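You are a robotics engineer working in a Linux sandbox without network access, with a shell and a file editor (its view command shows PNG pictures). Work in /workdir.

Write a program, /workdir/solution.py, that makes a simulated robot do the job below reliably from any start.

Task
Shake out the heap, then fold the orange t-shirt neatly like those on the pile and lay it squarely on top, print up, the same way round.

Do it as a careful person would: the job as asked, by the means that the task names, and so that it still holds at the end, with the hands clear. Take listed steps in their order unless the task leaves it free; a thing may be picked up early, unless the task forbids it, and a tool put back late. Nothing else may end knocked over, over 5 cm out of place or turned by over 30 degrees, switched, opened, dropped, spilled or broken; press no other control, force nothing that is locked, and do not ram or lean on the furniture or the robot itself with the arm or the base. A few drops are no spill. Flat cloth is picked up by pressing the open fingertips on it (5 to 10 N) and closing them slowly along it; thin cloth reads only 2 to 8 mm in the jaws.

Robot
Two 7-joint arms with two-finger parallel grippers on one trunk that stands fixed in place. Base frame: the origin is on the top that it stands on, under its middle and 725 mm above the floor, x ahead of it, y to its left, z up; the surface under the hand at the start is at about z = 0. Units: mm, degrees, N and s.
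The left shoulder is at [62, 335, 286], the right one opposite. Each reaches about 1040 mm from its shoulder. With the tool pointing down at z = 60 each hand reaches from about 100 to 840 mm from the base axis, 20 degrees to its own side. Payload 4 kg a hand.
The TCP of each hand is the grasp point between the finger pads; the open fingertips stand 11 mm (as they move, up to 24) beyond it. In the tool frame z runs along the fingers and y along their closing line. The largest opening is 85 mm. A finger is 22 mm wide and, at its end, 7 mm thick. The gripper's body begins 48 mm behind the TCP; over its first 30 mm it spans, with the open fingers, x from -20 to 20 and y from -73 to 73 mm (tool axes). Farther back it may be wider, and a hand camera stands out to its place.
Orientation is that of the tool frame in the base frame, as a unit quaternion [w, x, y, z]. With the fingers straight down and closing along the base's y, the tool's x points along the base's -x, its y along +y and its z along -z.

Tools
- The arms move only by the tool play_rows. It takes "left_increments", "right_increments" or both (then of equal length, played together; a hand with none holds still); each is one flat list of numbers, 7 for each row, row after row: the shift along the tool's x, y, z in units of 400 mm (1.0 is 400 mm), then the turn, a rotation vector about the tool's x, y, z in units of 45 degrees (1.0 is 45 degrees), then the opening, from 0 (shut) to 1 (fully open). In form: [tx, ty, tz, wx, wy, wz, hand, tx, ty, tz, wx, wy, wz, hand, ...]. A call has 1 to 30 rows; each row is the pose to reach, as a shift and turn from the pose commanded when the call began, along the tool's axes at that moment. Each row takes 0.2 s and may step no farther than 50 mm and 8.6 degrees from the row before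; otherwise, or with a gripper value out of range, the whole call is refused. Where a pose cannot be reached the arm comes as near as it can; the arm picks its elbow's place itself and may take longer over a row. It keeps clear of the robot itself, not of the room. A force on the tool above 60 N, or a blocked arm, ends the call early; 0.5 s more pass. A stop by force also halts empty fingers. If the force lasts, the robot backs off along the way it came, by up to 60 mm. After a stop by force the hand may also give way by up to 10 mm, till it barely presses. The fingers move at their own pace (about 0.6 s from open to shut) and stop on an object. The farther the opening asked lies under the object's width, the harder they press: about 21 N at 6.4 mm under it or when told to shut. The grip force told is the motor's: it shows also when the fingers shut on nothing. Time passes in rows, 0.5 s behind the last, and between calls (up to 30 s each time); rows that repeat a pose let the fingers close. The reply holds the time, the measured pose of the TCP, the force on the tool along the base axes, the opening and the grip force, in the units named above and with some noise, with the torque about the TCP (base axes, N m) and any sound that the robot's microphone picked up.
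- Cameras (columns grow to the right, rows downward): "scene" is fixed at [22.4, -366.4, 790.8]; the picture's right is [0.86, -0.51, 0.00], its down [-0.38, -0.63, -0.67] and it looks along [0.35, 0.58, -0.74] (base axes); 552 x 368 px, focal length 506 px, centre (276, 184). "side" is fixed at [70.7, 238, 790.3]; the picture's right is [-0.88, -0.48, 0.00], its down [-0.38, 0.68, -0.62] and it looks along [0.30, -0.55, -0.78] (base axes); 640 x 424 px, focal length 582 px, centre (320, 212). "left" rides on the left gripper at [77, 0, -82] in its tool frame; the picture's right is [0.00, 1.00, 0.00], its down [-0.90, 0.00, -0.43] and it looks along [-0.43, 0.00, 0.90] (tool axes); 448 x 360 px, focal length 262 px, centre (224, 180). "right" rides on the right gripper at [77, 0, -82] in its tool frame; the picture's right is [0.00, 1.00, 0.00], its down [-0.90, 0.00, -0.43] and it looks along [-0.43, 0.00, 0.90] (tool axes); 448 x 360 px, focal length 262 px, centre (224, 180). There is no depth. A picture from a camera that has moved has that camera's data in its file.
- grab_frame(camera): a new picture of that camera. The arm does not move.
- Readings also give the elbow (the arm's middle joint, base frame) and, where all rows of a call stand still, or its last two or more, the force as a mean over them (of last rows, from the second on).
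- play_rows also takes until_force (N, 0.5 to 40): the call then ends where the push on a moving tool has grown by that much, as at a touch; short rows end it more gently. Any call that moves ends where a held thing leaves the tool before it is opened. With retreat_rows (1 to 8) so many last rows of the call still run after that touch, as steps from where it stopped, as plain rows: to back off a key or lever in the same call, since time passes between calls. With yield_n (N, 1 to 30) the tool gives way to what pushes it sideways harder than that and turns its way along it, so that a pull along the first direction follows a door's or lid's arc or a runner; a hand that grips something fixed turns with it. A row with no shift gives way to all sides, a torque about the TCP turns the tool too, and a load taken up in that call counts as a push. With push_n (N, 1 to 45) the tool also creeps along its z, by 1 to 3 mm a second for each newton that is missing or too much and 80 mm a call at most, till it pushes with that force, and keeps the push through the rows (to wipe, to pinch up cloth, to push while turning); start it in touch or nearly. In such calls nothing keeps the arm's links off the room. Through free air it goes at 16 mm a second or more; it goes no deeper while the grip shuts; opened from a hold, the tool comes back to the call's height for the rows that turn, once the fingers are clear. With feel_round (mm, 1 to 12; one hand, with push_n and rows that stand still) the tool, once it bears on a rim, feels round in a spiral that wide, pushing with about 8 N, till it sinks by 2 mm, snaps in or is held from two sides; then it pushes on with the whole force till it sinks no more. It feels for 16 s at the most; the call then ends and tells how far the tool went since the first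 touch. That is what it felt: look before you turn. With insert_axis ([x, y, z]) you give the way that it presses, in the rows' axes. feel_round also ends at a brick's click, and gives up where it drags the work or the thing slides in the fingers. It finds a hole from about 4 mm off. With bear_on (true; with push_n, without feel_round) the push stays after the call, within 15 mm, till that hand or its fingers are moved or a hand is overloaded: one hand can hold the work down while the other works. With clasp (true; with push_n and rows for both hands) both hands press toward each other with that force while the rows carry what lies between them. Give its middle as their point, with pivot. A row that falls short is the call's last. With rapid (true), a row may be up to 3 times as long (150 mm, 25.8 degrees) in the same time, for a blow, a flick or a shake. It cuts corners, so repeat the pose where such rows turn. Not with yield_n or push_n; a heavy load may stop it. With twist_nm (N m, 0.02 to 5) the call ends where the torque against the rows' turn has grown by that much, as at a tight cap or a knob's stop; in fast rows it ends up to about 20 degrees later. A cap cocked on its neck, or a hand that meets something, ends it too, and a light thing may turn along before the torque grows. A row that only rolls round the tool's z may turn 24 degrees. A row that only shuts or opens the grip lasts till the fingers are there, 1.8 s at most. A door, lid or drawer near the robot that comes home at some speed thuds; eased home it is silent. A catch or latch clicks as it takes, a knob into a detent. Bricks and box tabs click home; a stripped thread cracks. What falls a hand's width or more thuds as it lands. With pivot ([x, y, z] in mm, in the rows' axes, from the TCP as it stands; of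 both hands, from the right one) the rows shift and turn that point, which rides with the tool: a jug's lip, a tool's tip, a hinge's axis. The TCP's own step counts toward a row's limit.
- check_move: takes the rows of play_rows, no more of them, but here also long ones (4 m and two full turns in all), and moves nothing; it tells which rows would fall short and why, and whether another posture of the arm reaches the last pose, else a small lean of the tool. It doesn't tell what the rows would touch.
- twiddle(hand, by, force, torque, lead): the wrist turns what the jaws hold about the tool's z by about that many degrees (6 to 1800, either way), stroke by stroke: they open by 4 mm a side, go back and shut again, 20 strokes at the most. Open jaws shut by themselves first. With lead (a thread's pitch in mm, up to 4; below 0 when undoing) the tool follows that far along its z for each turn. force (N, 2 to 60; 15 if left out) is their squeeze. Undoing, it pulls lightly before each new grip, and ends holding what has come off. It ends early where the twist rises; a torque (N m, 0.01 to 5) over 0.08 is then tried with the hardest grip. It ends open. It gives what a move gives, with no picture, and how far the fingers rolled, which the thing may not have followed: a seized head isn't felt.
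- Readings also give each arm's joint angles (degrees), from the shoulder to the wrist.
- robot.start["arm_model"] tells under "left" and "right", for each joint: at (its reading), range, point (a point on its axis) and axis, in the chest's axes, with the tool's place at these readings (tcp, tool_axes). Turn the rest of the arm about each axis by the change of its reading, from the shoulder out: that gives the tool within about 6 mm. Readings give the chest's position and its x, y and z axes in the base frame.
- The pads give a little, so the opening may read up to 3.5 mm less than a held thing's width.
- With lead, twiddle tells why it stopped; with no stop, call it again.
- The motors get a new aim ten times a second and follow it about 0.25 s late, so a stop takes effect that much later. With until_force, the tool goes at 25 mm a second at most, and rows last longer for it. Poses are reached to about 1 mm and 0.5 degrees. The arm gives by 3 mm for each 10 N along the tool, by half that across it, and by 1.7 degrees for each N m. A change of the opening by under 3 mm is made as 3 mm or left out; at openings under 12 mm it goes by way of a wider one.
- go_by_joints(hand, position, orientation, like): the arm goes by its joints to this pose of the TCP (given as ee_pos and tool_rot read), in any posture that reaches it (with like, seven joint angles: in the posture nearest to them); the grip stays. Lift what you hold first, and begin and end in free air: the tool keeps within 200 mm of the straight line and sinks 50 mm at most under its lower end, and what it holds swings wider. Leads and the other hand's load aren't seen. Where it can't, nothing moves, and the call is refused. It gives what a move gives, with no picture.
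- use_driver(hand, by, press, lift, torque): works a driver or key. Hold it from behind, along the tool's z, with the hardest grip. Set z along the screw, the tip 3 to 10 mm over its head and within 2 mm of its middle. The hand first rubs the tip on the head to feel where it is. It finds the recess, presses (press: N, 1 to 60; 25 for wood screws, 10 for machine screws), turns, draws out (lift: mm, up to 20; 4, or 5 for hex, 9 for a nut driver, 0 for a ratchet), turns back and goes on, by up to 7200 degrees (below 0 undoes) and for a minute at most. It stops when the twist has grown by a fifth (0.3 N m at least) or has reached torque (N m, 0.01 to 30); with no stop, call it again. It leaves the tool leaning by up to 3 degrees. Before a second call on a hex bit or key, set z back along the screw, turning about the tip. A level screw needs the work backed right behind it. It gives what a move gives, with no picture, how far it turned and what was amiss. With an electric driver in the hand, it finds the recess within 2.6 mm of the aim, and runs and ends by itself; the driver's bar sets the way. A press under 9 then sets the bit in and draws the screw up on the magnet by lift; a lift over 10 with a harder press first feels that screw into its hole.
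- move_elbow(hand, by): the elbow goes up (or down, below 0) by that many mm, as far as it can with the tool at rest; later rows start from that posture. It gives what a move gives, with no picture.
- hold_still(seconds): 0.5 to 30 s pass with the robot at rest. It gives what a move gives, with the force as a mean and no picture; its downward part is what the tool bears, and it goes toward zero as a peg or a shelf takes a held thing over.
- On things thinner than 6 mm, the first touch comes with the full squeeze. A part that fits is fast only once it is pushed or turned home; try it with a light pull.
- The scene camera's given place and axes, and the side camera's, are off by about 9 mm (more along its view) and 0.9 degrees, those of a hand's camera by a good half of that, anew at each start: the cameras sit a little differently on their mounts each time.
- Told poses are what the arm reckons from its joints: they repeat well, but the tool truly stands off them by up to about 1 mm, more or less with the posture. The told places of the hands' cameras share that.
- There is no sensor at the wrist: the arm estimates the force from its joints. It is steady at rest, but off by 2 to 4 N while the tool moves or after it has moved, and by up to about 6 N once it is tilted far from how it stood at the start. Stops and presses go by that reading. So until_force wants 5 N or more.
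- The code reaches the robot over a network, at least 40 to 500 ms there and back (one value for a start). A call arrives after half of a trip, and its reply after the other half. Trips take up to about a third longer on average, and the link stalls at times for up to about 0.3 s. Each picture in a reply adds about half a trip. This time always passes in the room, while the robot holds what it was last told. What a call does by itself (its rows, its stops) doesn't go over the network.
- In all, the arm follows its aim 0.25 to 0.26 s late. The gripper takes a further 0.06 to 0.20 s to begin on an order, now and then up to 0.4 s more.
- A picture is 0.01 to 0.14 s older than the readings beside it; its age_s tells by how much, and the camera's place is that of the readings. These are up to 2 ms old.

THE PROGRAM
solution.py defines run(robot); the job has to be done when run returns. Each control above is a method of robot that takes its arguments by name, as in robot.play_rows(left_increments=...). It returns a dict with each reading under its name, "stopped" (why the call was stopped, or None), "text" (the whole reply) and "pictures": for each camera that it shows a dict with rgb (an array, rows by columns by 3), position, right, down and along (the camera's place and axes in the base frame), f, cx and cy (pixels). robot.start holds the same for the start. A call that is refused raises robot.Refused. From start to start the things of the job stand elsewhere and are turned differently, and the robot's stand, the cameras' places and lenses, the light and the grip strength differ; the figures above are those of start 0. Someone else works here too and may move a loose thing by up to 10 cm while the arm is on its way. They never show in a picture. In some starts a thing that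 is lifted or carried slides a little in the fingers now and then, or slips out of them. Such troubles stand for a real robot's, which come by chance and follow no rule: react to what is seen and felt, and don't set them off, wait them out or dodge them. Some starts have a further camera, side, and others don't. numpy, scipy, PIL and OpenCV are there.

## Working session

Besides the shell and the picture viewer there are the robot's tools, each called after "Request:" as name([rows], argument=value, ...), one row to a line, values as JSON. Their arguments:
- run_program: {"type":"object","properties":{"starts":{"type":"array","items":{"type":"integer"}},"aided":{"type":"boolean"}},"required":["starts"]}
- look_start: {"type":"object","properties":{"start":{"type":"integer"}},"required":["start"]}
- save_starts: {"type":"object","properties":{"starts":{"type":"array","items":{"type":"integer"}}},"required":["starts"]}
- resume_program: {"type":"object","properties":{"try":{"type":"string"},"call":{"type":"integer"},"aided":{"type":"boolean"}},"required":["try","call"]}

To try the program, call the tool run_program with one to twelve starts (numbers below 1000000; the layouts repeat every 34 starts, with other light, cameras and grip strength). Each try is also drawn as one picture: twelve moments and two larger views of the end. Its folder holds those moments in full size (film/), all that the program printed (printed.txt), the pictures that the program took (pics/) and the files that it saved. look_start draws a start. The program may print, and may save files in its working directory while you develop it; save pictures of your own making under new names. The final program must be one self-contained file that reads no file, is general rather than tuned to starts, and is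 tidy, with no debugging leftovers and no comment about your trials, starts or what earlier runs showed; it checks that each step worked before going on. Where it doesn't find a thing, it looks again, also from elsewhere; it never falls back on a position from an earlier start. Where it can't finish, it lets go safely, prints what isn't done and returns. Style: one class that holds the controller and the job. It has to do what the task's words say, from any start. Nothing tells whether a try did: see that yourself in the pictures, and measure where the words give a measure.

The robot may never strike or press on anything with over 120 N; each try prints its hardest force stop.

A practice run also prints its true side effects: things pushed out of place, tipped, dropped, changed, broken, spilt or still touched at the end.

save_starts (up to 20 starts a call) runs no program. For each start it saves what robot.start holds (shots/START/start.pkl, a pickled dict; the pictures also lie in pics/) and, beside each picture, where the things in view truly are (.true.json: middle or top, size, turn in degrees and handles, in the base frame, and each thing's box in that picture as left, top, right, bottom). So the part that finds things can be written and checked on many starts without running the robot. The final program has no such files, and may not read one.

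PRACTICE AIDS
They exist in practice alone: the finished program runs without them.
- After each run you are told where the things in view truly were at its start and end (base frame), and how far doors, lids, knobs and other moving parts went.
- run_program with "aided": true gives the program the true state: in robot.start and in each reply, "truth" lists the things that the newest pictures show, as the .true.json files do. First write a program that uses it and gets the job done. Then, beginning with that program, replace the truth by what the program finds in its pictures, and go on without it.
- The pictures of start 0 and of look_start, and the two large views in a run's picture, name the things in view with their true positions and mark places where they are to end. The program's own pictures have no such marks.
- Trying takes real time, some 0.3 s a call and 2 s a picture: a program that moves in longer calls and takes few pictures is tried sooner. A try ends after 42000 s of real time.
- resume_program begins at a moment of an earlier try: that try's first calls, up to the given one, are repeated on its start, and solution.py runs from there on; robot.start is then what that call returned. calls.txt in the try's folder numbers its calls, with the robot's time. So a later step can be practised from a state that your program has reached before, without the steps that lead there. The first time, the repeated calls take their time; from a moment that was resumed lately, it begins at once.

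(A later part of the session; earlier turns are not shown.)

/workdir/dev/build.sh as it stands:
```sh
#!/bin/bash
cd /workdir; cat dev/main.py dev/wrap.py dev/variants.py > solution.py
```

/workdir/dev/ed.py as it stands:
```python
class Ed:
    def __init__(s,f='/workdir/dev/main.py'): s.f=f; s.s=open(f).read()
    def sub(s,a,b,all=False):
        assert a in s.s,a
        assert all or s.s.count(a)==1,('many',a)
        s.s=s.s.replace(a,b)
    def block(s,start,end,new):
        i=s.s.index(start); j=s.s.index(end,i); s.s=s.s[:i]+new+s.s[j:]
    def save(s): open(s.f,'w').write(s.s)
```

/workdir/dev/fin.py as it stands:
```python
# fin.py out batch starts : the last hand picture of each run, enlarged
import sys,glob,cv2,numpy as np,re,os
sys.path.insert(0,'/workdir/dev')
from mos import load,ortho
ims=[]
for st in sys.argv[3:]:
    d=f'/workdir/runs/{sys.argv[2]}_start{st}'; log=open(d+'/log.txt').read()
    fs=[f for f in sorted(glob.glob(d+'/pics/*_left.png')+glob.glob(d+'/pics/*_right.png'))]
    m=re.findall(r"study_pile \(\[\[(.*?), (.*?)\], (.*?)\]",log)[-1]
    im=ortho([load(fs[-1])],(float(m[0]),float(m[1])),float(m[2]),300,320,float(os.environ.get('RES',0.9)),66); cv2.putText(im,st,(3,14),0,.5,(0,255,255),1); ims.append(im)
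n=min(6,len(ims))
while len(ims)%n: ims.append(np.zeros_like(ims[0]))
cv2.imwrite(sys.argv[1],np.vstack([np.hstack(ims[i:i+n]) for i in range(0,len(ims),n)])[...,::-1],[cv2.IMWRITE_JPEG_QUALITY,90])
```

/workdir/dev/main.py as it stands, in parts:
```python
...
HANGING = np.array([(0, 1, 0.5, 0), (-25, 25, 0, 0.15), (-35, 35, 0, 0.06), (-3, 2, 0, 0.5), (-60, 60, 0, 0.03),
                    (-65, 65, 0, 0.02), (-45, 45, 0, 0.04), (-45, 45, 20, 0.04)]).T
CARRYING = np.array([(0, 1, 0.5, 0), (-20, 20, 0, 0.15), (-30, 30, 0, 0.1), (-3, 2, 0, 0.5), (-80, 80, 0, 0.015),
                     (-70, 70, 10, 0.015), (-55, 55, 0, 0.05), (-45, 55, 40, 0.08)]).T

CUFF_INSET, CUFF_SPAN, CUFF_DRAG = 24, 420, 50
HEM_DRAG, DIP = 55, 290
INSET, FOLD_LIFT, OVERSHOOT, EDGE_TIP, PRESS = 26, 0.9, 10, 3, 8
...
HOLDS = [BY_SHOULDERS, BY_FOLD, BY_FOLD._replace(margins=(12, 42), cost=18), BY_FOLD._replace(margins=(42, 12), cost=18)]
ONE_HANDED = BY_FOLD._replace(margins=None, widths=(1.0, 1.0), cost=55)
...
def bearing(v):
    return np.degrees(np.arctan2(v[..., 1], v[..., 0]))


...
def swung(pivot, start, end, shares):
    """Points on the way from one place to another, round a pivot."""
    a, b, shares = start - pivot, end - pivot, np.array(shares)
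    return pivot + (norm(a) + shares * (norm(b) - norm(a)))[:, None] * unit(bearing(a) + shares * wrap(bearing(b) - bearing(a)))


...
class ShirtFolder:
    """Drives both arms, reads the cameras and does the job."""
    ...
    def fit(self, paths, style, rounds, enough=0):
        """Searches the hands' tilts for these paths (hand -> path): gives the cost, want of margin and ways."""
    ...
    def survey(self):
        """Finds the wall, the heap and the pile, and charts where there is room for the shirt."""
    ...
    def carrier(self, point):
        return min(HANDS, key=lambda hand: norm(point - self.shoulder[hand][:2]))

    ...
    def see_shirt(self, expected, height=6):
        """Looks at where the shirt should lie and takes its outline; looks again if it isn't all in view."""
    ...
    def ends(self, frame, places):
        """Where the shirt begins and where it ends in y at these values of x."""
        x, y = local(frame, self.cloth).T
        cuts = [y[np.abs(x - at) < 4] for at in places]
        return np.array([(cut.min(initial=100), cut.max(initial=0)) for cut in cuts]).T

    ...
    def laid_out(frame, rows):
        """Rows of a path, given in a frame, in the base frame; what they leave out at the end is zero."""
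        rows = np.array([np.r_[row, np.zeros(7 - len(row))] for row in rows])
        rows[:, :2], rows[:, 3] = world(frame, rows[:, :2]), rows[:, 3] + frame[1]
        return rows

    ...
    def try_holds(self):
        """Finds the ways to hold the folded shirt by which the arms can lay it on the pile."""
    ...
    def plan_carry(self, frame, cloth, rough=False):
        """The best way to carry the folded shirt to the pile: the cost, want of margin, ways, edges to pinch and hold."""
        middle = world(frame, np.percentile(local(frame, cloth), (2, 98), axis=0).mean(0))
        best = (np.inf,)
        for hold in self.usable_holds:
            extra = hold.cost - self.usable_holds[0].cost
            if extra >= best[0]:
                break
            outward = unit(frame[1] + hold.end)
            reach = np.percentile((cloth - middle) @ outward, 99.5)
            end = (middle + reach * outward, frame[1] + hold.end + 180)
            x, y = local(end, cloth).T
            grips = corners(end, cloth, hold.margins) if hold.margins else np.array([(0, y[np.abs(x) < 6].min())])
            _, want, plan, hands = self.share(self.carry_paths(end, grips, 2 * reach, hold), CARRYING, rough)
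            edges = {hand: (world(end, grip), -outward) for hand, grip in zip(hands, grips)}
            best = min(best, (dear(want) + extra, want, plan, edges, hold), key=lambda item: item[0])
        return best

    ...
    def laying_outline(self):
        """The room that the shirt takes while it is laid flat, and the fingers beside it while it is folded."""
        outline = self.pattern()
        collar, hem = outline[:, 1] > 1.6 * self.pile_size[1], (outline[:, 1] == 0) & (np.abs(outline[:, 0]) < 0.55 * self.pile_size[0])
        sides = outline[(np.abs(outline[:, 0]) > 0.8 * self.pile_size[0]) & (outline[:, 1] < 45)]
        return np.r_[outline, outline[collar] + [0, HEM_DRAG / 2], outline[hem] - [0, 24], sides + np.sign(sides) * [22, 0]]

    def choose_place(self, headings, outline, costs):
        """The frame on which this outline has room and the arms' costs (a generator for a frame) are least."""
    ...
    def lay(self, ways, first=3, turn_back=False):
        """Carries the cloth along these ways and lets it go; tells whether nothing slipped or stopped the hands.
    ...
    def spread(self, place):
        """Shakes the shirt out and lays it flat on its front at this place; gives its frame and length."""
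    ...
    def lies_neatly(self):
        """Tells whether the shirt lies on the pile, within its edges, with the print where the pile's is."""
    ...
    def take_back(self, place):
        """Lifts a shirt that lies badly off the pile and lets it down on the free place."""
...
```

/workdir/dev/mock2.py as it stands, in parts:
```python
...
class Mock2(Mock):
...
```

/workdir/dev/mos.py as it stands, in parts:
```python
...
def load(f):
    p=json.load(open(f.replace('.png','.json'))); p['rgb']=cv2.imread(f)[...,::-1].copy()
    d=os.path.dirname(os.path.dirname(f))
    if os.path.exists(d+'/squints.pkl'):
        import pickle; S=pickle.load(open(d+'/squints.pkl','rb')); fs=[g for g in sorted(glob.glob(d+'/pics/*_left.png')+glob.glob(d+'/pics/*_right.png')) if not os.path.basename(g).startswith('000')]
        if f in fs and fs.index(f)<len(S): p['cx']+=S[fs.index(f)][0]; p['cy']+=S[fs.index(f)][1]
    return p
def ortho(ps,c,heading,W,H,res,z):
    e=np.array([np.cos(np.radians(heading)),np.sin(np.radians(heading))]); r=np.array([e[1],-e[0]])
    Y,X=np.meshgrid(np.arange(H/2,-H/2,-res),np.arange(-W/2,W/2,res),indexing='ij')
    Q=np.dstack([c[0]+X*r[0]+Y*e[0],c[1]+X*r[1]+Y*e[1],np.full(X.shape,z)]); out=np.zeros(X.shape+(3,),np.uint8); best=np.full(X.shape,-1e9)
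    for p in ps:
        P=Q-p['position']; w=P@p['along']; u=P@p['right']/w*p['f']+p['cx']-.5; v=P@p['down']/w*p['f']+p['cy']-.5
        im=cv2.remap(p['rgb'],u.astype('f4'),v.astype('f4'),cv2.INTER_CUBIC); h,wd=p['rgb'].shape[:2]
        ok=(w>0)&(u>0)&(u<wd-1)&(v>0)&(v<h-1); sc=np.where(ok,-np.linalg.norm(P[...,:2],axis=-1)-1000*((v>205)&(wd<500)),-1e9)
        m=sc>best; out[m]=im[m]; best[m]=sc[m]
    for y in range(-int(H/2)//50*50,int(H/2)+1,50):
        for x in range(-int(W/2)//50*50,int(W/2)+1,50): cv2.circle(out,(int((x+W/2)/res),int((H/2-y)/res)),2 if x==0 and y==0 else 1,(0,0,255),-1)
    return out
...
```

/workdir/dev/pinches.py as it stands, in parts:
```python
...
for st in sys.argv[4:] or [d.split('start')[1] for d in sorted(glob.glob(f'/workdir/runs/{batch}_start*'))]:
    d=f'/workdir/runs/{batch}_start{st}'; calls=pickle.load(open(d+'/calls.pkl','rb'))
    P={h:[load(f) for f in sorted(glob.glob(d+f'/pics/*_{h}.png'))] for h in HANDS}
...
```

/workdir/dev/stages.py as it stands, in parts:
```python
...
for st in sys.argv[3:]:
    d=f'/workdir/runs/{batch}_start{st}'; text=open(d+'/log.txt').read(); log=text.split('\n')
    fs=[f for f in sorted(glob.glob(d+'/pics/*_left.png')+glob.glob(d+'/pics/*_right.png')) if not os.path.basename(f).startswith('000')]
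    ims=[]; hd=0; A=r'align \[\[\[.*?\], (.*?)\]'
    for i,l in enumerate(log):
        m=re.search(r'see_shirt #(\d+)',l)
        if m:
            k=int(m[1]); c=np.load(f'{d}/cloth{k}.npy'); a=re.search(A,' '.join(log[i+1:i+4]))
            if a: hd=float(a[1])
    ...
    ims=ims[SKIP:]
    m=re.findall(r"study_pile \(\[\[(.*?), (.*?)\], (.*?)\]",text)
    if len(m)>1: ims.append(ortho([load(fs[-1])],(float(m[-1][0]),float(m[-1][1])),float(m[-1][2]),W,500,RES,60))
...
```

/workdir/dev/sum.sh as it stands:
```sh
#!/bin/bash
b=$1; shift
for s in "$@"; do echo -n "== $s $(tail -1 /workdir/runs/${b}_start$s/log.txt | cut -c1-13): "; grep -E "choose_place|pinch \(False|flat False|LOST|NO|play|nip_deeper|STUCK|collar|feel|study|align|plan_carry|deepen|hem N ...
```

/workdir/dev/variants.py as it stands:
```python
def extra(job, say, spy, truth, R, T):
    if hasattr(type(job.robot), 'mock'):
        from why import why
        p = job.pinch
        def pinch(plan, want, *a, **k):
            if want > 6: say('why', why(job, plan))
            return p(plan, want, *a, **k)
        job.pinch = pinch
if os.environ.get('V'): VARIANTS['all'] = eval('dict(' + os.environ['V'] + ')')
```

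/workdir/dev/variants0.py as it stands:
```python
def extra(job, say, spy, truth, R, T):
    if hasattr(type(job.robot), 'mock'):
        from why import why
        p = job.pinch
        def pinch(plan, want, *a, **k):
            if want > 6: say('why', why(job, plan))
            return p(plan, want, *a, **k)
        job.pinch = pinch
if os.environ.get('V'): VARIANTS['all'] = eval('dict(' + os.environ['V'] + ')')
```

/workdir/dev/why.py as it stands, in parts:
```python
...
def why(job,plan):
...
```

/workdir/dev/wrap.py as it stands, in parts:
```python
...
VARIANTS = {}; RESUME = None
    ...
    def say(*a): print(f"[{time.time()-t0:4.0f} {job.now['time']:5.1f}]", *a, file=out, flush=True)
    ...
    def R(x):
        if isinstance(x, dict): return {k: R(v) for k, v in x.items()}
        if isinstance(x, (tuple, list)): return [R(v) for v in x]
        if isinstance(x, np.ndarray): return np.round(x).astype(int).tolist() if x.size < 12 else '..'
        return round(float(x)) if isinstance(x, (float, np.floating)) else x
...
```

```bash
cd /workdir; python3 - <<'E'
import sys; sys.path.insert(0,'dev')
from ed import Ed
e=Ed('dev/main.py')
e.sub('''(-45, 55, 40, 0.08)]).T
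''','''(-45, 55, 40, 0.08)]).T
BALANCING = np.array([(0, 1, 0.5, 0), (-8, 8, 0, 0.3), (-6, 6, 0, 0.3), (-3, 2, 0, 0.5), (-6, 6, 0, 0.3),
                      (-50, 50, -10, 0.015), (-6, 6, 0, 0.3), (-20, 50, 28, 0.08)]).T
''')
e.sub("2 * reach, hold), CARRYING, rough)","2 * reach, hold), CARRYING if hold.margins else BALANCING, rough)")
e.save()
E
cp dev/variants0.py dev/variants.py; cat >> dev/variants.py <<'E'
_extra = extra
def extra(job, say, spy, truth, R, T):
    _extra(job, say, spy, truth, R, T)
    if not globals().get('RECOVER'): return
    def work():
        self = job
        self.survey(); self.try_holds()
        place = self.choose_place(self.pile[1] + np.arange(90, 271, 15), self.laying_outline(), self.folding_costs)
        self.see_shirt(self.cloth, 10)
        hand, spot = self.carrier(self.pile[0]), self.cloth.mean(0); pivot = self.shoulder[hand][:2]
        rows = [(*spot, 30, 0, 0, 50)] + [(*p, 450, 0, 1) for p in swung(pivot, spot, self.pile[0], np.linspace(0, 1, 5))] + [(*self.pile[0], 100, 0, 2)]
        path = self.laid_out((np.zeros(2), 90), rows); path[:, 3] = np.unwrap(bearing(path[:, :2] - pivot), period=360) + 90
        _, want, plan = self.fit({hand: path}, HANGING, 8)
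        self.pinch(plan, want, {hand: (spot, np.zeros(2))}, False, slide=False); self.lay({hand: plan[hand]})
        self.lies_neatly(); self.take_back(place); say('SPREAD', R(self.spread(place)))
    job.work = work
VARIANTS.update({221: dict(RECOVER=1), 231: dict(RECOVER=1)})
E
dev/build.sh; cd /tmp/m; (V="RECOVER=1" timeout 200 python3 /workdir/dev/mock2.py 17 | grep -v swing | cut -c1-170 | head -24) & (cd /workdir; timeout 560 python3 dev/mock2.py 3 | grep -v swing | cut -c1-170 > /tmp/m/3.log); wait; cat /tmp/m/3.log | tail -32
```

```text
[   0   0.0] 17 None
[   1  29.5] study_pile ([[454, -531], 68], [192, 234], 50, 'T', False)
[   1  37.7] feel_pile 49
[   1  39.2] study_pile ([[452, -531], 68], [192, 234], 49, 'T', False)
[   1  39.2] survey ('wall', 555, 44)
[   2  39.2] try_holds [(0, (17, 17)), (180, (12, 12)), (180, None)]
[ 141  39.2] choose_place ([321, -101], 246, 'room', 57, [3, 0, 0, 1, 0], 'n', 0)
[ 141  44.5] see_shirt #8 c0 area 31 print False 
[ 142  54.9] pinch (True, 'want', 0, None, {'r': ([560, -96], 'l0p0', 20)}, 0)
[ 142  64.3] ^^^^^^^^^^^^^^^
  File "/workdir/solution.py", line 1351, in g
    r = f(*a, **k); s = show(r, *a, **k)
  File "/workdir/solution.py", line 1114, in lay
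    self.let_go(ways)
    ~~~~~~~~~~~^^^^^^
  File "/workdir/solution.py", line 1096, in let_go
    self.move(ways)
    ~~~~~~~~~^^^^^^
  File "/workdir/solution.py", line 561, in move
    if not self.play(dict(zip(ways, rows[:, :30])), **options):
           ~~~~~~~~~^^^^^^^^^^^^^^^^^^^^^^^^^^^^^^^^^^^^^^^^^^
  File "/workdir/solution.py", line 1351, in g
    r = f(*a, **k); s = show(r, *a, **k)
  File "/workdir/solution.py", line 549, in play
[ 424  64.0] pinch (True, 'want', 0, None, {'l': ([378, -182], 'l0p0', 6), 'r': ([442, -434], 'l-0p0', 6)}, 0)
[ 424  72.5] shake ([4, 4], 'span', 420)
[ 425  87.7] calibrate ('left', [-3.9, 2.8])
[ 425 100.1] calibrate ('right', [2.1, -5.1])
[ 425 101.8] see_shirt #16 c0 area 87 print False 
[ 425 101.8] find_hem [[[542, -45], 180], 161]
[ 425 101.8] align [[[543, -45], 180.2], 273]
[ 427 114.0] pinch (True, 'want', 0, None, {'r': ([545, -184], 'l-3p0', 19), 'l': ([542, 94], 'l-3p0', 20)}, 0)
[ 428 136.7] see_shirt #20 c0 area 147 print False 
[ 428 136.7] find_hem [[[455, 131], 244], 163]
[ 428 136.7] align [[[456, 132], 243.6], 431]
[ 428 136.7] lies_flat True
[ 451 136.7] plan_carry (14, 180, (12, 12), 'size', [184, 231])
[ 452 149.3] pinch (True, 'want', 0, None, {'l': ([592, 42], 'l-1p34', 33), 'r': ([519, -255], 'l-3p7', 31)}, 0)
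[ 452 154.1] route (['r', 'l', 'l'], 16)
[ 452 164.6] see_shirt #24 c0 area 114 print False 
[ 452 164.6] fold_side True
[ 457 164.6] why r:foot2@2/11=14 r:joint3@2/11=14 r:wrist0@2/11=18
[ 457 176.8] pinch (True, 'want', 8, None, {'l': ([301, 184], 'l-3p0', 30), 'r': ([110, -58], 'l-1p5', 30)}, 0)
[ 457 186.7] see_shirt #28 c0 area 82 print False 
[ 457 186.7] fold_side True
[ 457 186.7] align [[[457, 131], 243.9], 431]
[ 460 203.3] pinch (True, 'want', 1, None, {'r': ([532, 93], 'l-6p0', 32), 'l': ([380, 170], 'l-6p7', 15)}, 0)
[ 460 216.0] see_shirt #32 c0 area 43 print False 
[ 460 222.0] study_pile ([[109, -511], 358], [195, 237], 45, 'T', False)
[ 485 222.0] plan_carry (17, 180, (12, 12), 'size', [198, 235])
[ 485 222.0] why r:baser5@10/15=14 r:joint3@10/15=14 r:miss10 apart@6.0=5
[ 485 222.0] route (['l', 'r', 'l'], 22)
[ 485 236.4] pinch (True, 'want', 17, None, {'l': ([443, -83], 'l-13p20', 68), 'r': ([295, -13], 'l-9p30', 63)}, 0)
[ 485 247.1] route (['l', 'l', 'r', 'r'], 18)
[ 485 267.0] lies_neatly True
[ 485 267.0] end  None
```

```bash
cd /workdir; cat > /tmp/t.py <<'E'
import sys; sys.path.insert(0,'/workdir/dev')
from mock2 import *
import main as M
from why import why
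for st in map(int,sys.argv[1:]):
    m=Mock2(st); j=M.ShirtFolder(m); j.survey(); m.stage=10
    p=j.pinch
    def pinch(plan,want,*a,**k):
        print(st,round(want),why(j,plan)); return p(plan,want,*a,**k)
    j.pinch=pinch; j.see_shirt(j.cloth)
    try: j.take_back((np.array([330.,110.]),260))
    except Exception as e: print(st,repr(e))
E
timeout 500 python3 /tmp/t.py 17 27 0 1 5 6 13 21 23
```

```text
17 0 
27 0 
0 0 
1 0 
5 0 
6 0 
13 0 
21 0 
23 0 
```

```bash
cd /workdir; cat >> dev/variants.py <<'E'
VARIANTS.update({207: dict(ONE_HANDED=ONE_HANDED._replace(cost=110)), 234: dict(HOLDS=[])})
E
dev/build.sh; cp dev/main.py dev/main_020.py; python3 -c "import ast;ast.parse(open('solution.py').read())"
```

```text
(no output)
```

Request:
run_program(starts=[207,208,213,214,215,218,221,223,226,231,234,235])

```text
start 207: the program ran to its end; ended at 364 s after 138 calls; force stops 0; side effects: none; picture: runs/020_start207/film.png
truly, at the start (base frame, mm): orange t-shirt middle [412.0, -300.0, 32.0], its own corners (two of the hem, then the upper outer ends) [[333.0, -293.0, 1.0], [406.0, -296.0, 1.0], [447.0, -405.0, 1.0], [369.0, -216.0, 1.0]], the middle of its top edge [492.0, -335.0, 5.0], 20% lying open; checked duster middle [415.0, -577.0, 21.0], its own corners [[391.0, -593.0, 1.0], [442.0, -490.0, 1.0], [441.0, -536.0, 44.0], [329.0, -687.0, 1.0]], 21% lying open; folded orange t-shirt middle [109.0, -512.0, 37.0], turned -92.0 degrees
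truly, at the end (base frame, mm): orange t-shirt middle [107.0, -522.0, 57.0], its own corners (two of the hem, then the upper outer ends) [[197.0, -422.0, 51.0], [147.0, -608.0, 22.0], [167.0, -575.0, 62.0], [201.0, -510.0, 54.0]], the middle of its top edge [219.0, -547.0, 49.0], 33% lying open; folded orange t-shirt middle [109.0, -513.0, 37.0], turned -92.0 degrees; folded orange t-shirt middle [115.0, -507.0, 16.0], turned -95.0 degrees; shirt board middle [115.0, -508.0, 3.0], turned -94.0 degrees

start 208: the program ran to its end; ended at 330 s after 136 calls; force stops 0; side effects: none; picture: runs/020_start208/film.png
truly, at the start (base frame, mm): orange t-shirt middle [469.0, -149.0, 32.0], its own corners (two of the hem, then the upper outer ends) [[414.0, -206.0, 1.0], [461.0, -151.0, 1.0], [572.0, -188.0, 1.0], [376.0, -130.0, 1.0]], the middle of its top edge [546.0, -108.0, 5.0], 20% lying open; folded orange t-shirt middle [458.0, -536.0, 37.0], turned -75.0 degrees; folded orange t-shirt middle [462.0, -528.0, 16.0], turned -78.0 degrees; shirt board middle [462.0, -530.0, 3.0], turned -76.0 degrees; checked duster middle [701.0, -327.0, 21.0], its own corners [[696.0, -355.0, 1.0], [659.0, -246.0, 1.0], [691.0, -279.0, 44.0], [718.0, -465.0, 1.0]], 21% lying open
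truly, at the end (base frame, mm): orange t-shirt middle [471.0, -530.0, 61.0], its own corners (two of the hem, then the upper outer ends) [[583.0, -469.0, 58.0], [555.0, -527.0, 59.0], [481.0, -489.0, 67.0], [504.0, -567.0, 56.0]], the middle of its top edge [560.0, -513.0, 61.0], 26% lying open; folded orange t-shirt middle [458.0, -536.0, 37.0], turned -75.0 degrees; shirt board middle [462.0, -530.0, 3.0], turned -76.0 degrees; checked duster middle [701.0, -327.0, 21.0], its own corners [[696.0, -355.0, 1.0], [659.0, -246.0, 1.0], [691.0, -279.0, 44.0], [718.0, -465.0, 1.0]], 21% lying open

start 213: the program ran to its end; ended at 754 s after 302 calls; force stops 0; side effects: none; picture: runs/020_start213/film.png
truly, at the start (base frame, mm): orange t-shirt middle [382.0, -112.0, 32.0], its own corners (two of the hem, then the upper outer ends) [[355.0, -186.0, 1.0], [376.0, -116.0, 1.0], [492.0, -105.0, 1.0], [290.0, -132.0, 1.0]], the middle of its top edge [436.0, -44.0, 5.0], 20% lying open; folded orange t-shirt middle [325.0, -566.0, 37.0], turned -66.0 degrees; checked duster middle [560.0, -327.0, 21.0], its own corners [[555.0, -355.0, 1.0], [518.0, -246.0, 1.0], [550.0, -279.0, 44.0], [577.0, -465.0, 1.0]], 21% lying open; folded orange t-shirt middle [328.0, -558.0, 16.0], turned -69.0 degrees; shirt board middle [328.0, -560.0, 3.0], turned -68.0 degrees
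truly, at the end (base frame, mm): orange t-shirt middle [300.0, -559.0, 68.0], its own corners (two of the hem, then the upper outer ends) [[391.0, -485.0, 57.0], [236.0, -499.0, 7.0], [339.0, -610.0, 48.0], [336.0, -507.0, 62.0]], the middle of its top edge [400.0, -522.0, 50.0], 26% lying open; folded orange t-shirt middle [326.0, -566.0, 37.0], turned -67.0 degrees; folded orange t-shirt middle [328.0, -558.0, 16.0], turned -69.0 degrees; shirt board middle [328.0, -560.0, 3.0], turned -68.0 degrees; checked duster middle [560.0, -327.0, 21.0], its own corners [[555.0, -355.0, 1.0], [517.0, -247.0, 1.0], [549.0, -279.0, 43.0], [577.0, -465.0, 1.0]], 22% lying open

start 214: the program ran to its end; ended at 382 s after 142 calls; force stops 0; side effects: none; picture: runs/020_start214/film.png
truly, at the start (base frame, mm): orange t-shirt middle [396.0, 70.0, 32.0], its own corners (two of the hem, then the upper outer ends) [[351.0, 5.0, 1.0], [389.0, 67.0, 1.0], [504.0, 49.0, 1.0], [302.0, 74.0, 1.0]], the middle of its top edge [466.0, 122.0, 5.0], 20% lying open; checked duster middle [560.0, -186.0, 21.0], its own corners [[555.0, -213.0, 1.0], [518.0, -105.0, 1.0], [550.0, -138.0, 44.0], [577.0, -323.0, 1.0]], 21% lying open; folded orange t-shirt middle [397.0, -362.0, 37.0], turned -42.0 degrees; folded orange t-shirt middle [396.0, -354.0, 16.0], turned -44.0 degrees; shirt board middle [397.0, -355.0, 3.0], turned -43.0 degrees
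truly, at the end (base frame, mm): orange t-shirt middle [397.0, -369.0, 68.0], its own corners (two of the hem, then the upper outer ends) [[334.0, -329.0, 59.0], [484.0, -300.0, 61.0], [389.0, -299.0, 60.0], [375.0, -369.0, 72.0]], the middle of its top edge [458.0, -291.0, 60.0], 24% lying open; folded orange t-shirt middle [397.0, -362.0, 37.0], turned -42.0 degrees; folded orange t-shirt middle [396.0, -354.0, 16.0], turned -44.0 degrees; shirt board middle [397.0, -355.0, 3.0], turned -43.0 degrees; checked duster middle [560.0, -186.0, 21.0], its own corners [[555.0, -213.0, 1.0], [517.0, -105.0, 1.0], [549.0, -138.0, 43.0], [577.0, -323.0, 1.0]], 22% lying open

start 215: the program ran to its end; ended at 328 s after 131 calls; force stops 0; side effects: none; picture: runs/020_start215/film.png
truly, at the start (base frame, mm): orange t-shirt middle [432.0, 7.0, 32.0], its own corners (two of the hem, then the upper outer ends) [[406.0, -68.0, 1.0], [426.0, 2.0, 1.0], [542.0, 16.0, 1.0], [340.0, -16.0, 1.0]], the middle of its top edge [484.0, 76.0, 5.0], 21% lying open; checked duster middle [595.0, -221.0, 21.0], its own corners [[590.0, -249.0, 1.0], [553.0, -140.0, 1.0], [585.0, -173.0, 44.0], [612.0, -359.0, 1.0]], 21% lying open; folded orange t-shirt middle [366.0, -450.0, 37.0], turned -19.0 degrees; folded orange t-shirt middle [362.0, -443.0, 16.0], turned -21.0 degrees; shirt board middle [364.0, -444.0, 3.0], turned -20.0 degrees
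truly, at the end (base frame, mm): orange t-shirt middle [372.0, -455.0, 62.0], its own corners (two of the hem, then the upper outer ends) [[367.0, -350.0, 67.0], [418.0, -373.0, 61.0], [348.0, -457.0, 67.0], [398.0, -451.0, 53.0]], the middle of its top edge [401.0, -361.0, 64.0], 26% lying open; folded orange t-shirt middle [366.0, -449.0, 37.0], turned -19.0 degrees; folded orange t-shirt middle [362.0, -442.0, 16.0], turned -22.0 degrees; shirt board middle [364.0, -444.0, 3.0], turned -20.0 degrees; checked duster middle [595.0, -221.0, 21.0], its own corners [[590.0, -249.0, 1.0], [553.0, -141.0, 1.0], [585.0, -173.0, 44.0], [612.0, -359.0, 1.0]], 21% lying open

start 218: the program ran to its end; ended at 910 s after 315 calls; force stops 0; side effects: none; picture: runs/020_start218/film.png
truly, at the start (base frame, mm): orange t-shirt middle [380.0, -4.0, 32.0], its own corners (two of the hem, then the upper outer ends) [[329.0, -65.0, 1.0], [373.0, -7.0, 1.0], [486.0, -36.0, 1.0], [286.0, 8.0, 1.0]], the middle of its top edge [454.0, 41.0, 5.0], 21% lying open; checked duster middle [560.0, -256.0, 21.0], its own corners [[555.0, -284.0, 1.0], [518.0, -175.0, 1.0], [550.0, -208.0, 44.0], [577.0, -394.0, 1.0]], 21% lying open; folded orange t-shirt middle [312.0, -442.0, 37.0], turned -37.0 degrees; folded orange t-shirt middle [311.0, -434.0, 16.0], turned -39.0 degrees; shirt board middle [312.0, -435.0, 3.0], turned -38.0 degrees
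truly, at the end (base frame, mm): orange t-shirt middle [258.0, -6.0, 5.0], its own corners (two of the hem, then the upper outer ends) [[27.0, 124.0, 15.0], [298.0, 258.0, 2.0], [441.0, -39.0, 12.0], [137.0, -180.0, 11.0]], the middle of its top edge [345.0, -185.0, 5.0], 90% lying open
Not done: the shirt isn't neatly on the pile, because the shirt doesn't come to lie flat

start 221: the program ran to its end; ended at 380 s after 146 calls; force stops 0; side effects: none; picture: runs/020_start221/film.png
truly, at the start (base frame, mm): orange t-shirt middle [553.0, -94.0, 32.0], its own corners (two of the hem, then the upper outer ends) [[503.0, -156.0, 1.0], [546.0, -97.0, 1.0], [659.0, -124.0, 1.0], [459.0, -83.0, 1.0]], the middle of its top edge [626.0, -47.0, 5.0], 21% lying open; folded orange t-shirt middle [451.0, -524.0, 37.0], turned -22.0 degrees; folded orange t-shirt middle [448.0, -517.0, 16.0], turned -24.0 degrees; shirt board middle [449.0, -518.0, 3.0], turned -23.0 degrees; checked duster middle [701.0, -327.0, 21.0], its own corners [[696.0, -355.0, 1.0], [659.0, -246.0, 1.0], [691.0, -279.0, 44.0], [718.0, -465.0, 1.0]], 21% lying open
truly, at the end (base frame, mm): orange t-shirt middle [364.0, -89.0, 4.0], its own corners (two of the hem, then the upper outer ends) [[435.0, 177.0, 5.0], [636.0, -66.0, 7.0], [419.0, -338.0, 12.0], [156.0, -38.0, 1.0]], the middle of its top edge [210.0, -213.0, 2.0], 96% lying open

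start 223: the program ran to its end; ended at 371 s after 141 calls; force stops 0; side effects: none; picture: runs/020_start223/film.png
truly, at the start (base frame, mm): orange t-shirt middle [340.0, -31.0, 32.0], its own corners (two of the hem, then the upper outer ends) [[297.0, -97.0, 1.0], [333.0, -34.0, 1.0], [449.0, -50.0, 1.0], [246.0, -29.0, 1.0]], the middle of its top edge [408.0, 23.0, 5.0], 21% lying open; checked duster middle [560.0, -256.0, 21.0], its own corners [[555.0, -284.0, 1.0], [518.0, -175.0, 1.0], [550.0, -208.0, 44.0], [577.0, -394.0, 1.0]], 21% lying open; folded orange t-shirt middle [301.0, -414.0, 37.0], turned -50.0 degrees; folded orange t-shirt middle [301.0, -405.0, 16.0], turned -53.0 degrees; shirt board middle [302.0, -407.0, 3.0], turned -51.0 degrees
truly, at the end (base frame, mm): orange t-shirt middle [298.0, -419.0, 61.0], its own corners (two of the hem, then the upper outer ends) [[373.0, -332.0, 67.0], [394.0, -371.0, 60.0], [319.0, -450.0, 64.0], [271.0, -420.0, 62.0]], the middle of its top edge [377.0, -357.0, 62.0], 25% lying open; folded orange t-shirt middle [301.0, -414.0, 37.0], turned -50.0 degrees; folded orange t-shirt middle [302.0, -405.0, 16.0], turned -52.0 degrees; shirt board middle [302.0, -407.0, 3.0], turned -51.0 degrees; checked duster middle [560.0, -256.0, 21.0], its own corners [[555.0, -284.0, 1.0], [518.0, -176.0, 1.0], [549.0, -209.0, 44.0], [577.0, -394.0, 1.0]], 22% lying open

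start 226: the program ran to its end; ended at 392 s after 158 calls; force stops 0; side effects: none; picture: runs/020_start226/film.png
truly, at the start (base frame, mm): orange t-shirt middle [375.0, -278.0, 32.0], its own corners (two of the hem, then the upper outer ends) [[298.0, -258.0, 1.0], [369.0, -272.0, 1.0], [392.0, -387.0, 1.0], [345.0, -188.0, 1.0]], the middle of its top edge [448.0, -325.0, 5.0], 20% lying open; checked duster middle [415.0, -577.0, 21.0], its own corners [[392.0, -593.0, 1.0], [442.0, -490.0, 1.0], [441.0, -536.0, 44.0], [330.0, -687.0, 1.0]], 21% lying open; folded orange t-shirt middle [164.0, -572.0, 37.0], turned -92.0 degrees; folded orange t-shirt middle [170.0, -566.0, 16.0], turned -94.0 degrees; shirt board middle [169.0, -567.0, 3.0], turned -93.0 degrees
truly, at the end (base frame, mm): orange t-shirt middle [152.0, -567.0, 59.0], its own corners (two of the hem, then the upper outer ends) [[232.0, -508.0, 52.0], [248.0, -640.0, 52.0], [227.0, -556.0, 58.0], [198.0, -608.0, 61.0]], the middle of its top edge [264.0, -555.0, 49.0], 29% lying open; folded orange t-shirt middle [164.0, -572.0, 37.0], turned -92.0 degrees; shirt board middle [169.0, -567.0, 3.0], turned -93.0 degrees; checked duster middle [414.0, -578.0, 21.0], its own corners [[392.0, -593.0, 1.0], [442.0, -490.0, 1.0], [437.0, -546.0, 43.0], [330.0, -687.0, 1.0]], 22% lying open
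truly, parts that move: third window handle turns from 0 (shut) to 90 (open) degrees: 0 at the start, 0 to 0 on the way, 0 at the end

start 231: the program ran to its end; ended at 394 s after 156 calls; force stops 0; side effects: none; picture: runs/020_start231/film.png
truly, at the start (base frame, mm): orange t-shirt middle [417.0, -73.0, 32.0], its own corners (two of the hem, then the upper outer ends) [[378.0, -143.0, 1.0], [410.0, -77.0, 1.0], [526.0, -84.0, 1.0], [322.0, -79.0, 1.0]], the middle of its top edge [480.0, -14.0, 5.0], 20% lying open; folded orange t-shirt middle [381.0, -443.0, 37.0], turned -21.0 degrees; folded orange t-shirt middle [377.0, -435.0, 16.0], turned -23.0 degrees; checked duster middle [631.0, -256.0, 21.0], its own corners [[626.0, -284.0, 1.0], [588.0, -175.0, 1.0], [620.0, -208.0, 44.0], [648.0, -394.0, 1.0]], 21% lying open; shirt board middle [379.0, -436.0, 3.0], turned -22.0 degrees
truly, at the end (base frame, mm): orange t-shirt middle [313.0, -37.0, 6.0], its own corners (two of the hem, then the upper outer ends) [[98.0, 98.0, 12.0], [356.0, 217.0, 10.0], [475.0, -82.0, 1.0], [234.0, -173.0, 1.0]], the middle of its top edge [388.0, -220.0, 5.0], 84% lying open

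start 234: the program ran to its end; ended at 650 s after 271 calls; force stops 0; side effects: none; picture: runs/020_start234/film.png
truly, at the start (base frame, mm): orange t-shirt middle [468.0, -51.0, 32.0], its own corners (two of the hem, then the upper outer ends) [[432.0, -122.0, 1.0], [461.0, -56.0, 1.0], [578.0, -58.0, 1.0], [374.0, -61.0, 1.0]], the middle of its top edge [529.0, 10.0, 5.0], 20% lying open; folded orange t-shirt middle [434.0, -431.0, 37.0], turned -26.0 degrees; folded orange t-shirt middle [431.0, -423.0, 16.0], turned -29.0 degrees; shirt board middle [432.0, -424.0, 3.0], turned -27.0 degrees; checked duster middle [631.0, -256.0, 21.0], its own corners [[626.0, -284.0, 1.0], [588.0, -175.0, 1.0], [620.0, -208.0, 44.0], [648.0, -394.0, 1.0]], 21% lying open
truly, at the end (base frame, mm): orange t-shirt middle [375.0, -37.0, 11.0], its own corners (two of the hem, then the upper outer ends) [[364.0, 121.0, 2.0], [393.0, 96.0, 9.0], [469.0, -224.0, 10.0], [227.0, 73.0, 5.0]], the middle of its top edge [293.0, -174.0, 1.0], 59% lying open; folded orange t-shirt middle [435.0, -431.0, 37.0], turned -26.0 degrees
Not done: the shirt isn't neatly on the pile, because the shirt doesn't come to lie flat

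start 235: the program ran to its end; ended at 333 s after 133 calls; force stops 0; side effects: none; picture: runs/020_start235/film.png
truly, at the start (base frame, mm): orange t-shirt middle [388.0, -47.0, 32.0], its own corners (two of the hem, then the upper outer ends) [[326.0, -96.0, 1.0], [380.0, -48.0, 1.0], [486.0, -98.0, 1.0], [299.0, -16.0, 1.0]], the middle of its top edge [469.0, -16.0, 5.0], 20% lying open; folded orange t-shirt middle [409.0, -448.0, 37.0], turned -73.0 degrees; folded orange t-shirt middle [412.0, -441.0, 16.0], turned -75.0 degrees; shirt board middle [412.0, -442.0, 3.0], turned -74.0 degrees; checked duster middle [631.0, -256.0, 21.0], its own corners [[626.0, -284.0, 1.0], [588.0, -175.0, 1.0], [620.0, -208.0, 44.0], [648.0, -394.0, 1.0]], 21% lying open
truly, at the end (base frame, mm): orange t-shirt middle [404.0, -452.0, 62.0], its own corners (two of the hem, then the upper outer ends) [[495.0, -378.0, 63.0], [496.0, -487.0, 59.0], [415.0, -428.0, 63.0], [421.0, -500.0, 58.0]], the middle of its top edge [494.0, -406.0, 57.0], 26% lying open; folded orange t-shirt middle [409.0, -448.0, 37.0], turned -73.0 degrees; shirt board middle [413.0, -442.0, 3.0], turned -74.0 degrees; checked duster middle [631.0, -256.0, 21.0], its own corners [[626.0, -284.0, 1.0], [589.0, -176.0, 1.0], [620.0, -208.0, 44.0], [648.0, -394.0, 1.0]], 21% lying open
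```

```bash
cd /workdir; RES=1.1 python3 dev/fin.py /tmp/a.jpg 020 207 208 213 214 215 223 226 235; dev/sum.sh 020 207 208 213 214 215 218 221 223 226 231 234 235 | cut -c1-1100
```

```text
== 207 [5742 363.5] : sp ( 104,-507 ,0 , 185,225 ,50);feel_pile 48;sp ( 106,-506 ,0 , 187,225 ,48);cp ( 302,-80 ,277,room,90, 25,0,0,0,0 );cp ( 400,-45 ,180,room,125, 0,0 );align  516,-35 ,175.5 ,285 ;align  272,174 ,276.3 ,435 ;plan_carry (7,180,(12,12),size, 176,221 );align  269,179 ,276.7 ,440 ;sp ( 108,-512 ,358 , 187,226 ,48);plan_carry (13,180,(12,12),size, 180,232 );
== 208 [6081 330.3] : sp ( 456,-531 ,14 , 187,227 ,50);feel_pile 49;sp ( 456,-531 ,14 , 188,227 ,49);cp ( 332,-114 ,245,room,74, 0,0,0,1,1 );cp ( 400,-45 ,150,room,90, 0,0 );align  511,-74 ,147.6 ,277 ;align  442,118 ,242.7 ,431 ;plan_carry (7,0,(17,17),size, 177,222 );align  443,122 ,243.3 ,437 ;sp ( 457,-534 ,14 , 188,227 ,49);plan_carry (6,0,(17,17),size, 194,228 );
== 213 [12455 753.6]: sp ( 319,-562 ,25 , 187,224 ,50);feel_pile 43;sp ( 318,-562 ,24 , 191,227 ,43);cp ( 286,-161 ,220,room,40, 0,0,0,1,0 );cp ( 340,-105 ,240,room,52, 0,0 );align  393,3 ,235.4 ,281 ;align  483,3 ,221.3 ,426 ;plan_carry (0,0,(17,17),size, 179,223 );align  488,7 ,221.3 ,434 ;sp ( 325,-566 ,25 , 191,228 ,43);plan_carry (0,0,(17,17),size, 188,230 );cp ( 340,-105 ,135,room,46, 0,0 );align  456,-10 ,207.7 ,417 ;align  246,74 ,288.7 ,391 ;lies_flat False;cp ( 340,-90 ,150,room,54, 0,0 );align  442,-145 ,160.0 ,351 ;align  476,-1 ,220.2 ,414 ;plan_carry (1,0,(17,17),size, 179,223 );deepen ;nip_deeper ( right ,True, 2.4,5.3 );align  477,2 ,222.0 ,418 ;sp ( 324,-566 ,24 , 191,228 ,43);plan_carry (0,0,(17,17),size, 195,222 );
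== 214 [6201 381.8] : sp ( 399,-363 ,48 , 189,228 ,50);feel_pile 46;sp ( 399,-363 ,48 , 191,231 ,46);cp ( 269,-3 ,299,room,27, 0,0,1,0,0 );cp ( 325,30 ,210,room,45, 0,0 );align  415,100 ,200.6 ,290 ;align  139,228 ,298.4 ,432 ;plan_carry (5,0,(17,17),size, 180,227 );align  137,233 ,299.5 ,442 ;sp ( 396,-364 ,49 , 191,232 ,46);plan_carry (3,0,(17,17),size, 201,235 );
== 215 [5793 328.0] : sp ( 367,-451 ,72 , 186,225 ,50);feel_pile 43;sp ( 367,-452 ,72 , 189,228 ,43);cp ( 309,-58 ,227,room,20, 1,0,0,2,0 );cp ( 370,-15 ,240,room,45, 0,0 );align  426,101 ,239.2 ,283 ;align  485,129 ,228.1 ,431 ;plan_carry (0,0,(17,17),size, 177,223 );align  490,128 ,228.0 ,434 ;sp ( 367,-451 ,72 , 189,228 ,43);plan_carry (1,0,(17,17),size, 192,225 );
== 218 [14098 908.9]: sp ( 306,-446 ,53 , 187,225 ,50);feel_pile 47;sp ( 306,-446 ,53 , 189,228 ,47);cp ( 269,-37 ,295,room,20, 0,0,1,2,2 );cp ( 340,-45 ,240,room,51, 0,1 );align  410,68 ,237.3 ,298 ;align  166,194 ,293.7 ,429 ;plan_carry (0,0,(17,17),size, 178,224 );align  152,197 ,297.0 ,441 ;play  right hand out of reach,approached as far as the arm can: row 11 (row 11: the arm would meet the other a;sp ( 308,-444 ,53 , 189,227 ,47);plan_carry (0,0,(17,17),size, 200,236 );deepen ;nip_deeper ( right ,True, 85.2,0.0 );pinchF;cp ( 370,-15 ,225,room,48, 1,1 );align  411,83 ,251.5 ,291 ;align  51,-13 ,7.7 ,393 ;lies_flat False;cp ( 370,-15 ,225,room,48, 0,1 );find_hem None;cp ( 340,-45 ,240,room,51, 2,0 );align  416,108 ,242.6 ,326 ;align  167,190 ,292.6 ,431 ;cp ( 256,-7 ,154,room,8, 2,0 );align  499,-120 ,157.6 ,437 ;align  157,198 ,295.0 ,437 ;collar_shows no;align  154,184 ,296.0 ,440 ;collar_shows no;
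== 221 [7579 379.6] : sp ( 452,-524 ,68 , 187,227 ,50);feel_pile 49;sp ( 452,-524 ,68 , 187,227 ,49);cp ( 345,-105 ,219,room,50, 1,0,2,0,1 );cp ( 400,-45 ,225,room,71, 0,0 );align  476,-180 ,143.9 ,343 ;align  300,-10 ,337.4 ,319 ;collar_shows no;align  545,-204 ,144.3 ,415 ;lies_flat False;cp ( 400,-45 ,135,room,81, 0,0 );align  452,-155 ,123.3 ,357 ;align  538,52 ,218.4 ,431 ;
== 223 [6227 370.6] : sp ( 302,-415 ,41 , 185,224 ,50);feel_pile 47;sp ( 303,-416 ,41 , 186,225 ,47);cp ( 255,-44 ,291,room,18, 8,0,4,11,1 );cp ( 280,-45 ,180,room,48, 1,1 );align  398,-58 ,166.8 ,307 ;align  161,189 ,291.9 ,436 ;plan_carry (0,0,(17,17),size, 175,221 );align  149,188 ,295.2 ,443 ;sp ( 299,-417 ,41 , 186,226 ,47);plan_carry (0,0,(17,17),size, 194,232 );
== 226 [5808 391.4] : sp ( 164,-572 ,0 , 190,230 ,50);feel_pile 46;sp ( 165,-572 ,360 , 190,233 ,46);cp ( 340,-45 ,600,room,78, 0,0,0,0,0 );cp ( 400,-45 ,135,room,72, 0,0 );align  497,-129 ,136.1 ,306 ;align  477,188 ,241.0 ,445 ;plan_carry (1,180,(12,12),size, 179,228 );deepen ;nip_deeper ( left ,True, 2.0,2.0 );align  483,185 ,240.6 ,444 ;play  right hand out of reach,approached as far as the arm can: row 6 (row 6: the arm would meet the other arm;edge left NO;pinchF;sp ( 165,-570 ,360 , 190,233 ,46);plan_carry (1,180,(12,12),size, 196,232 );
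== 231 [7590 394.0] : sp ( 377,-440 ,70 , 182,221 ,50);feel_pile 48;sp ( 378,-440 ,69 , 183,222 ,48);cp ( 322,-64 ,291,room,25, 2,1,0,0,0 );cp ( 400,-45 ,240,room,60, 0,2 );find_hem None;cp ( 400,-45 ,240,room,60, 1,2 );align  250,62 ,293.5 ,397 ;align  383,-182 ,115.1 ,393 ;collar_shows no;cp ( 280,-30 ,195,room,29, 0,0 );align  507,33 ,191.4 ,407 ;align  239,165 ,290.8 ,422 ;
== 234 [11998 649.1]: sp ( 436,-431 ,63 , 188,229 ,50);feel_pile 48;sp ( 436,-432 ,63 , 189,230 ,48);cp ( 280,-15 ,168,room,30, 0,0,0,0,0 );cp ( 400,-30 ,240,room,54, 0,1 );align  460,81 ,239.9 ,291 ;align  532,-73 ,171.3 ,431 ;plan_carry (0,180,None,size, 178,225 );align  539,-74 ,172.0 ,438 ;sp ( 433,-433 ,63 , 190,230 ,48);plan_carry (0,180,None,size, 212,228 );cp ( 400,-30 ,240,room,51, 1,1 );align  578,-137 ,157.6 ,389 ;align  528,-63 ,181.3 ,345 ;collar_shows no;align  520,-66 ,179.7 ,314 ;collar_shows no;edge right NO;pinchF;align  355,-211 ,82.5 ,318 ;align  517,-71 ,161.6 ,282 ;collar_shows no;align  530,-87 ,151.2 ,299 ;collar_shows no;align  534,-83 ,152.7 ,298 ;collar_shows no;align  521,-75 ,157.4 ,301 ;collar_shows no;
== 235 [6045 333.2] : sp ( 405,-443 ,18 , 188,226 ,50);feel_pile 49;sp ( 404,-444 ,18 , 186,228 ,49);cp ( 312,-77 ,230,room,44, 0,0,0,0,0 );cp ( 400,-30 ,135,room,49, 1,0 );align  494,-98 ,141.8 ,285 ;align  473,120 ,232.8 ,432 ;plan_carry (0,0,(17,17),size, 175,223 );deepen ;align  469,123 ,234.5 ,432 ;sp ( 407,-448 ,18 , 187,226 ,49);plan_carry (0,0,(17,17),size, 187,227 );
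```

View /tmp/a.jpg

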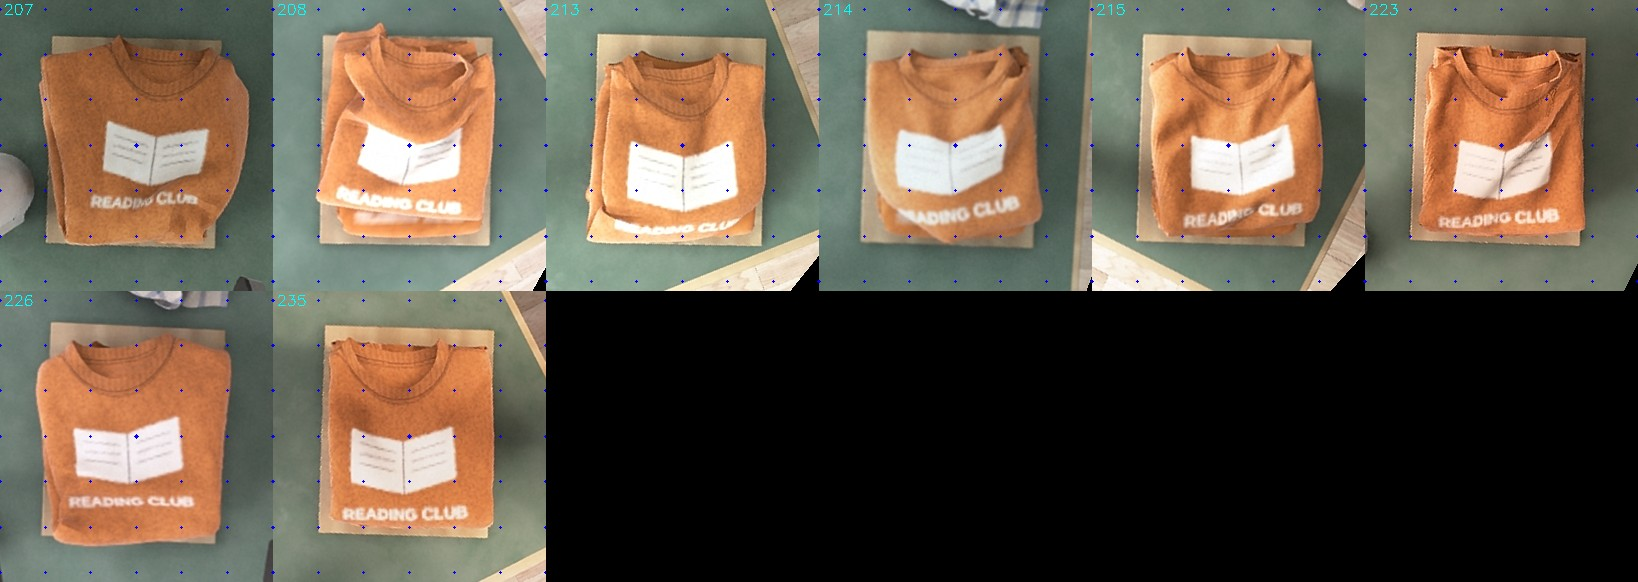

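```bash
cd /workdir; cat > dev/ends.py <<'E'
# ends.py out batch starts : the strip, the packet before each carry and the look after it
import sys,re,glob,os,cv2,numpy as np,pickle
sys.path.insert(0,'/workdir/dev')
from mos import load,ortho
out,batch=sys.argv[1:3]; RES=float(os.environ.get('RES',1.3)); cols=[]
for st in sys.argv[3:]:
    d=f'/workdir/runs/{batch}_start{st}' if ':' not in st else '/workdir/runs/%s_start%s'%tuple(st.split(':')); log=open(d+'/log.txt').read().split('\n')
    fs=[f for f in sorted(glob.glob(d+'/pics/*_left.png')+glob.glob(d+'/pics/*_right.png')) if not os.path.basename(f).startswith('000')]
    C=pickle.load(open(d+'/calls.pkl','rb')); k=0; done=0
    for i,l in enumerate(log):
        if m:=re.search(r'see_shirt #(\d+)',l): k=int(m[1])
        if m:=re.search(r'align \[\[\[.*?\], (.*?)\]',l): hd=float(m[1])
        if m:=re.search(r"study_pile \(\[\[(.*?), (.*?)\], (.*?)\]",l): pile=list(map(float,m.groups())); sp=i
        if 'pinch (True' in l and k and any('plan_carry' in x for x in log[sp:i]) and not any('see_shirt' in x for x in log[sp:i]) and not any('pinch' in x for x in log[sp:i]):
            c=np.load(f'{d}/cloth{k}.npy'); a=ortho([load(f) for f in fs[k-2:k]],(c.min(0)+c.max(0))/2,hd,300,320,RES,15)
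            b=np.zeros_like(a)
            for f in fs[k+3:k+6]:
                p=load(f); r=np.r_[pile[:2],48]-np.array(p['position']); w=r@p['along']
                if abs(r@p['right']/w)<.15 and np.hypot(*r[:2])<110 and p['position'][2]>300 and (int(os.path.basename(f)[:3])>int(os.path.basename(fs[k])[:3])+12): b=ortho([p],pile[:2],pile[2],300,320,RES,64); break
            im=np.vstack([a,b]); cv2.putText(im,st+' '+re.search(r"\[\((.*?),.*?\((.*?),",l).expand(r'\1 \2'),(3,14),0,.45,(0,255,255),1); cols.append(im)
n=int(os.environ.get('N',7))
while len(cols)%n and len(cols)>n: cols.append(np.zeros_like(cols[0]))
cv2.imwrite(out,np.vstack([np.hstack(cols[i:i+n]) for i in range(0,len(cols),n)])[...,::-1],[cv2.IMWRITE_JPEG_QUALITY,90])
E
python3 dev/ends.py /tmp/a.jpg 020 208 213 214 215 218 223 235 207 226 234 019:182 019:170 019:185; for s in 208 213 214 215 218 223 235 234; do echo $s; grep -A8 "plan_carry" runs/020_start$s/log.txt | grep "pinch\|neatly\|LOST\|play" | grep -v "l-3p\|l-1p\|l-2p" | cut -c14-190; done
```

```text
208
pinch (True, 'want', 6, [(5.3, 32), (5.6, 31)], {'l': ([189, -221], 'l-14p17', 56), 'r': ([314, -292], 'l-16p21', 29)}, 94)
lies_neatly True
213
pinch (True, 'want', 0, [(2.9, 30), (2.9, 30)], {'l': ([126, -216], 'l-15p28', 51), 'r': ([208, -329], 'l-16p29', 40)}, 95)
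 pinch (True, 'want', 0, [(4.0, 30), (2.4, 32)], {'l': ([127, -217], 'l-14p27', 49), 'r': ([221, -323], 'l-16p28', 40)}, 214)
 lies_neatly True
214
pinch (True, 'want', 3, [(3.6, 29), (8.4, 28)], {'l': ([278, -175], 'l-16p1', 41), 'r': ([406, -103], 'l-16p14', 34)}, 100)
lies_neatly True
215
pinch (True, 'want', 1, [(5.1, 32), (3.6, 29)], {'l': ([154, -132], 'l-16p1', 60), 'r': ([256, -233], 'l-15p25', 39)}, 87)
lies_neatly True
218
pinch (True, 'want', 0, [(3.6, 30), (5.2, 32)], {'l': ([272, -211], 'l-16p1', 40), 'r': ([410, -152], 'l-16p13', 41)}, 97)
lies_neatly False
223
pinch (True, 'want', 0, [(3.9, 29), (4.4, 32)], {'l': ([263, -230], 'l-16p3', 39), 'r': ([394, -175], 'l-16p15', 41)}, 99)
lies_neatly True
235
pinch (True, 'want', 0, [(6.8, 32), (4.8, 32)], {'l': ([167, -181], 'l-14p27', 44), 'r': ([284, -256], 'l-16p18', 38)}, 91)
lies_neatly True
234
pinch (True, 'want', 0, [(85.0, 360), (5.5, 27)], {'r': ([333, -44], 'l-10p0', 28)}, 89)
lies_neatly False
```

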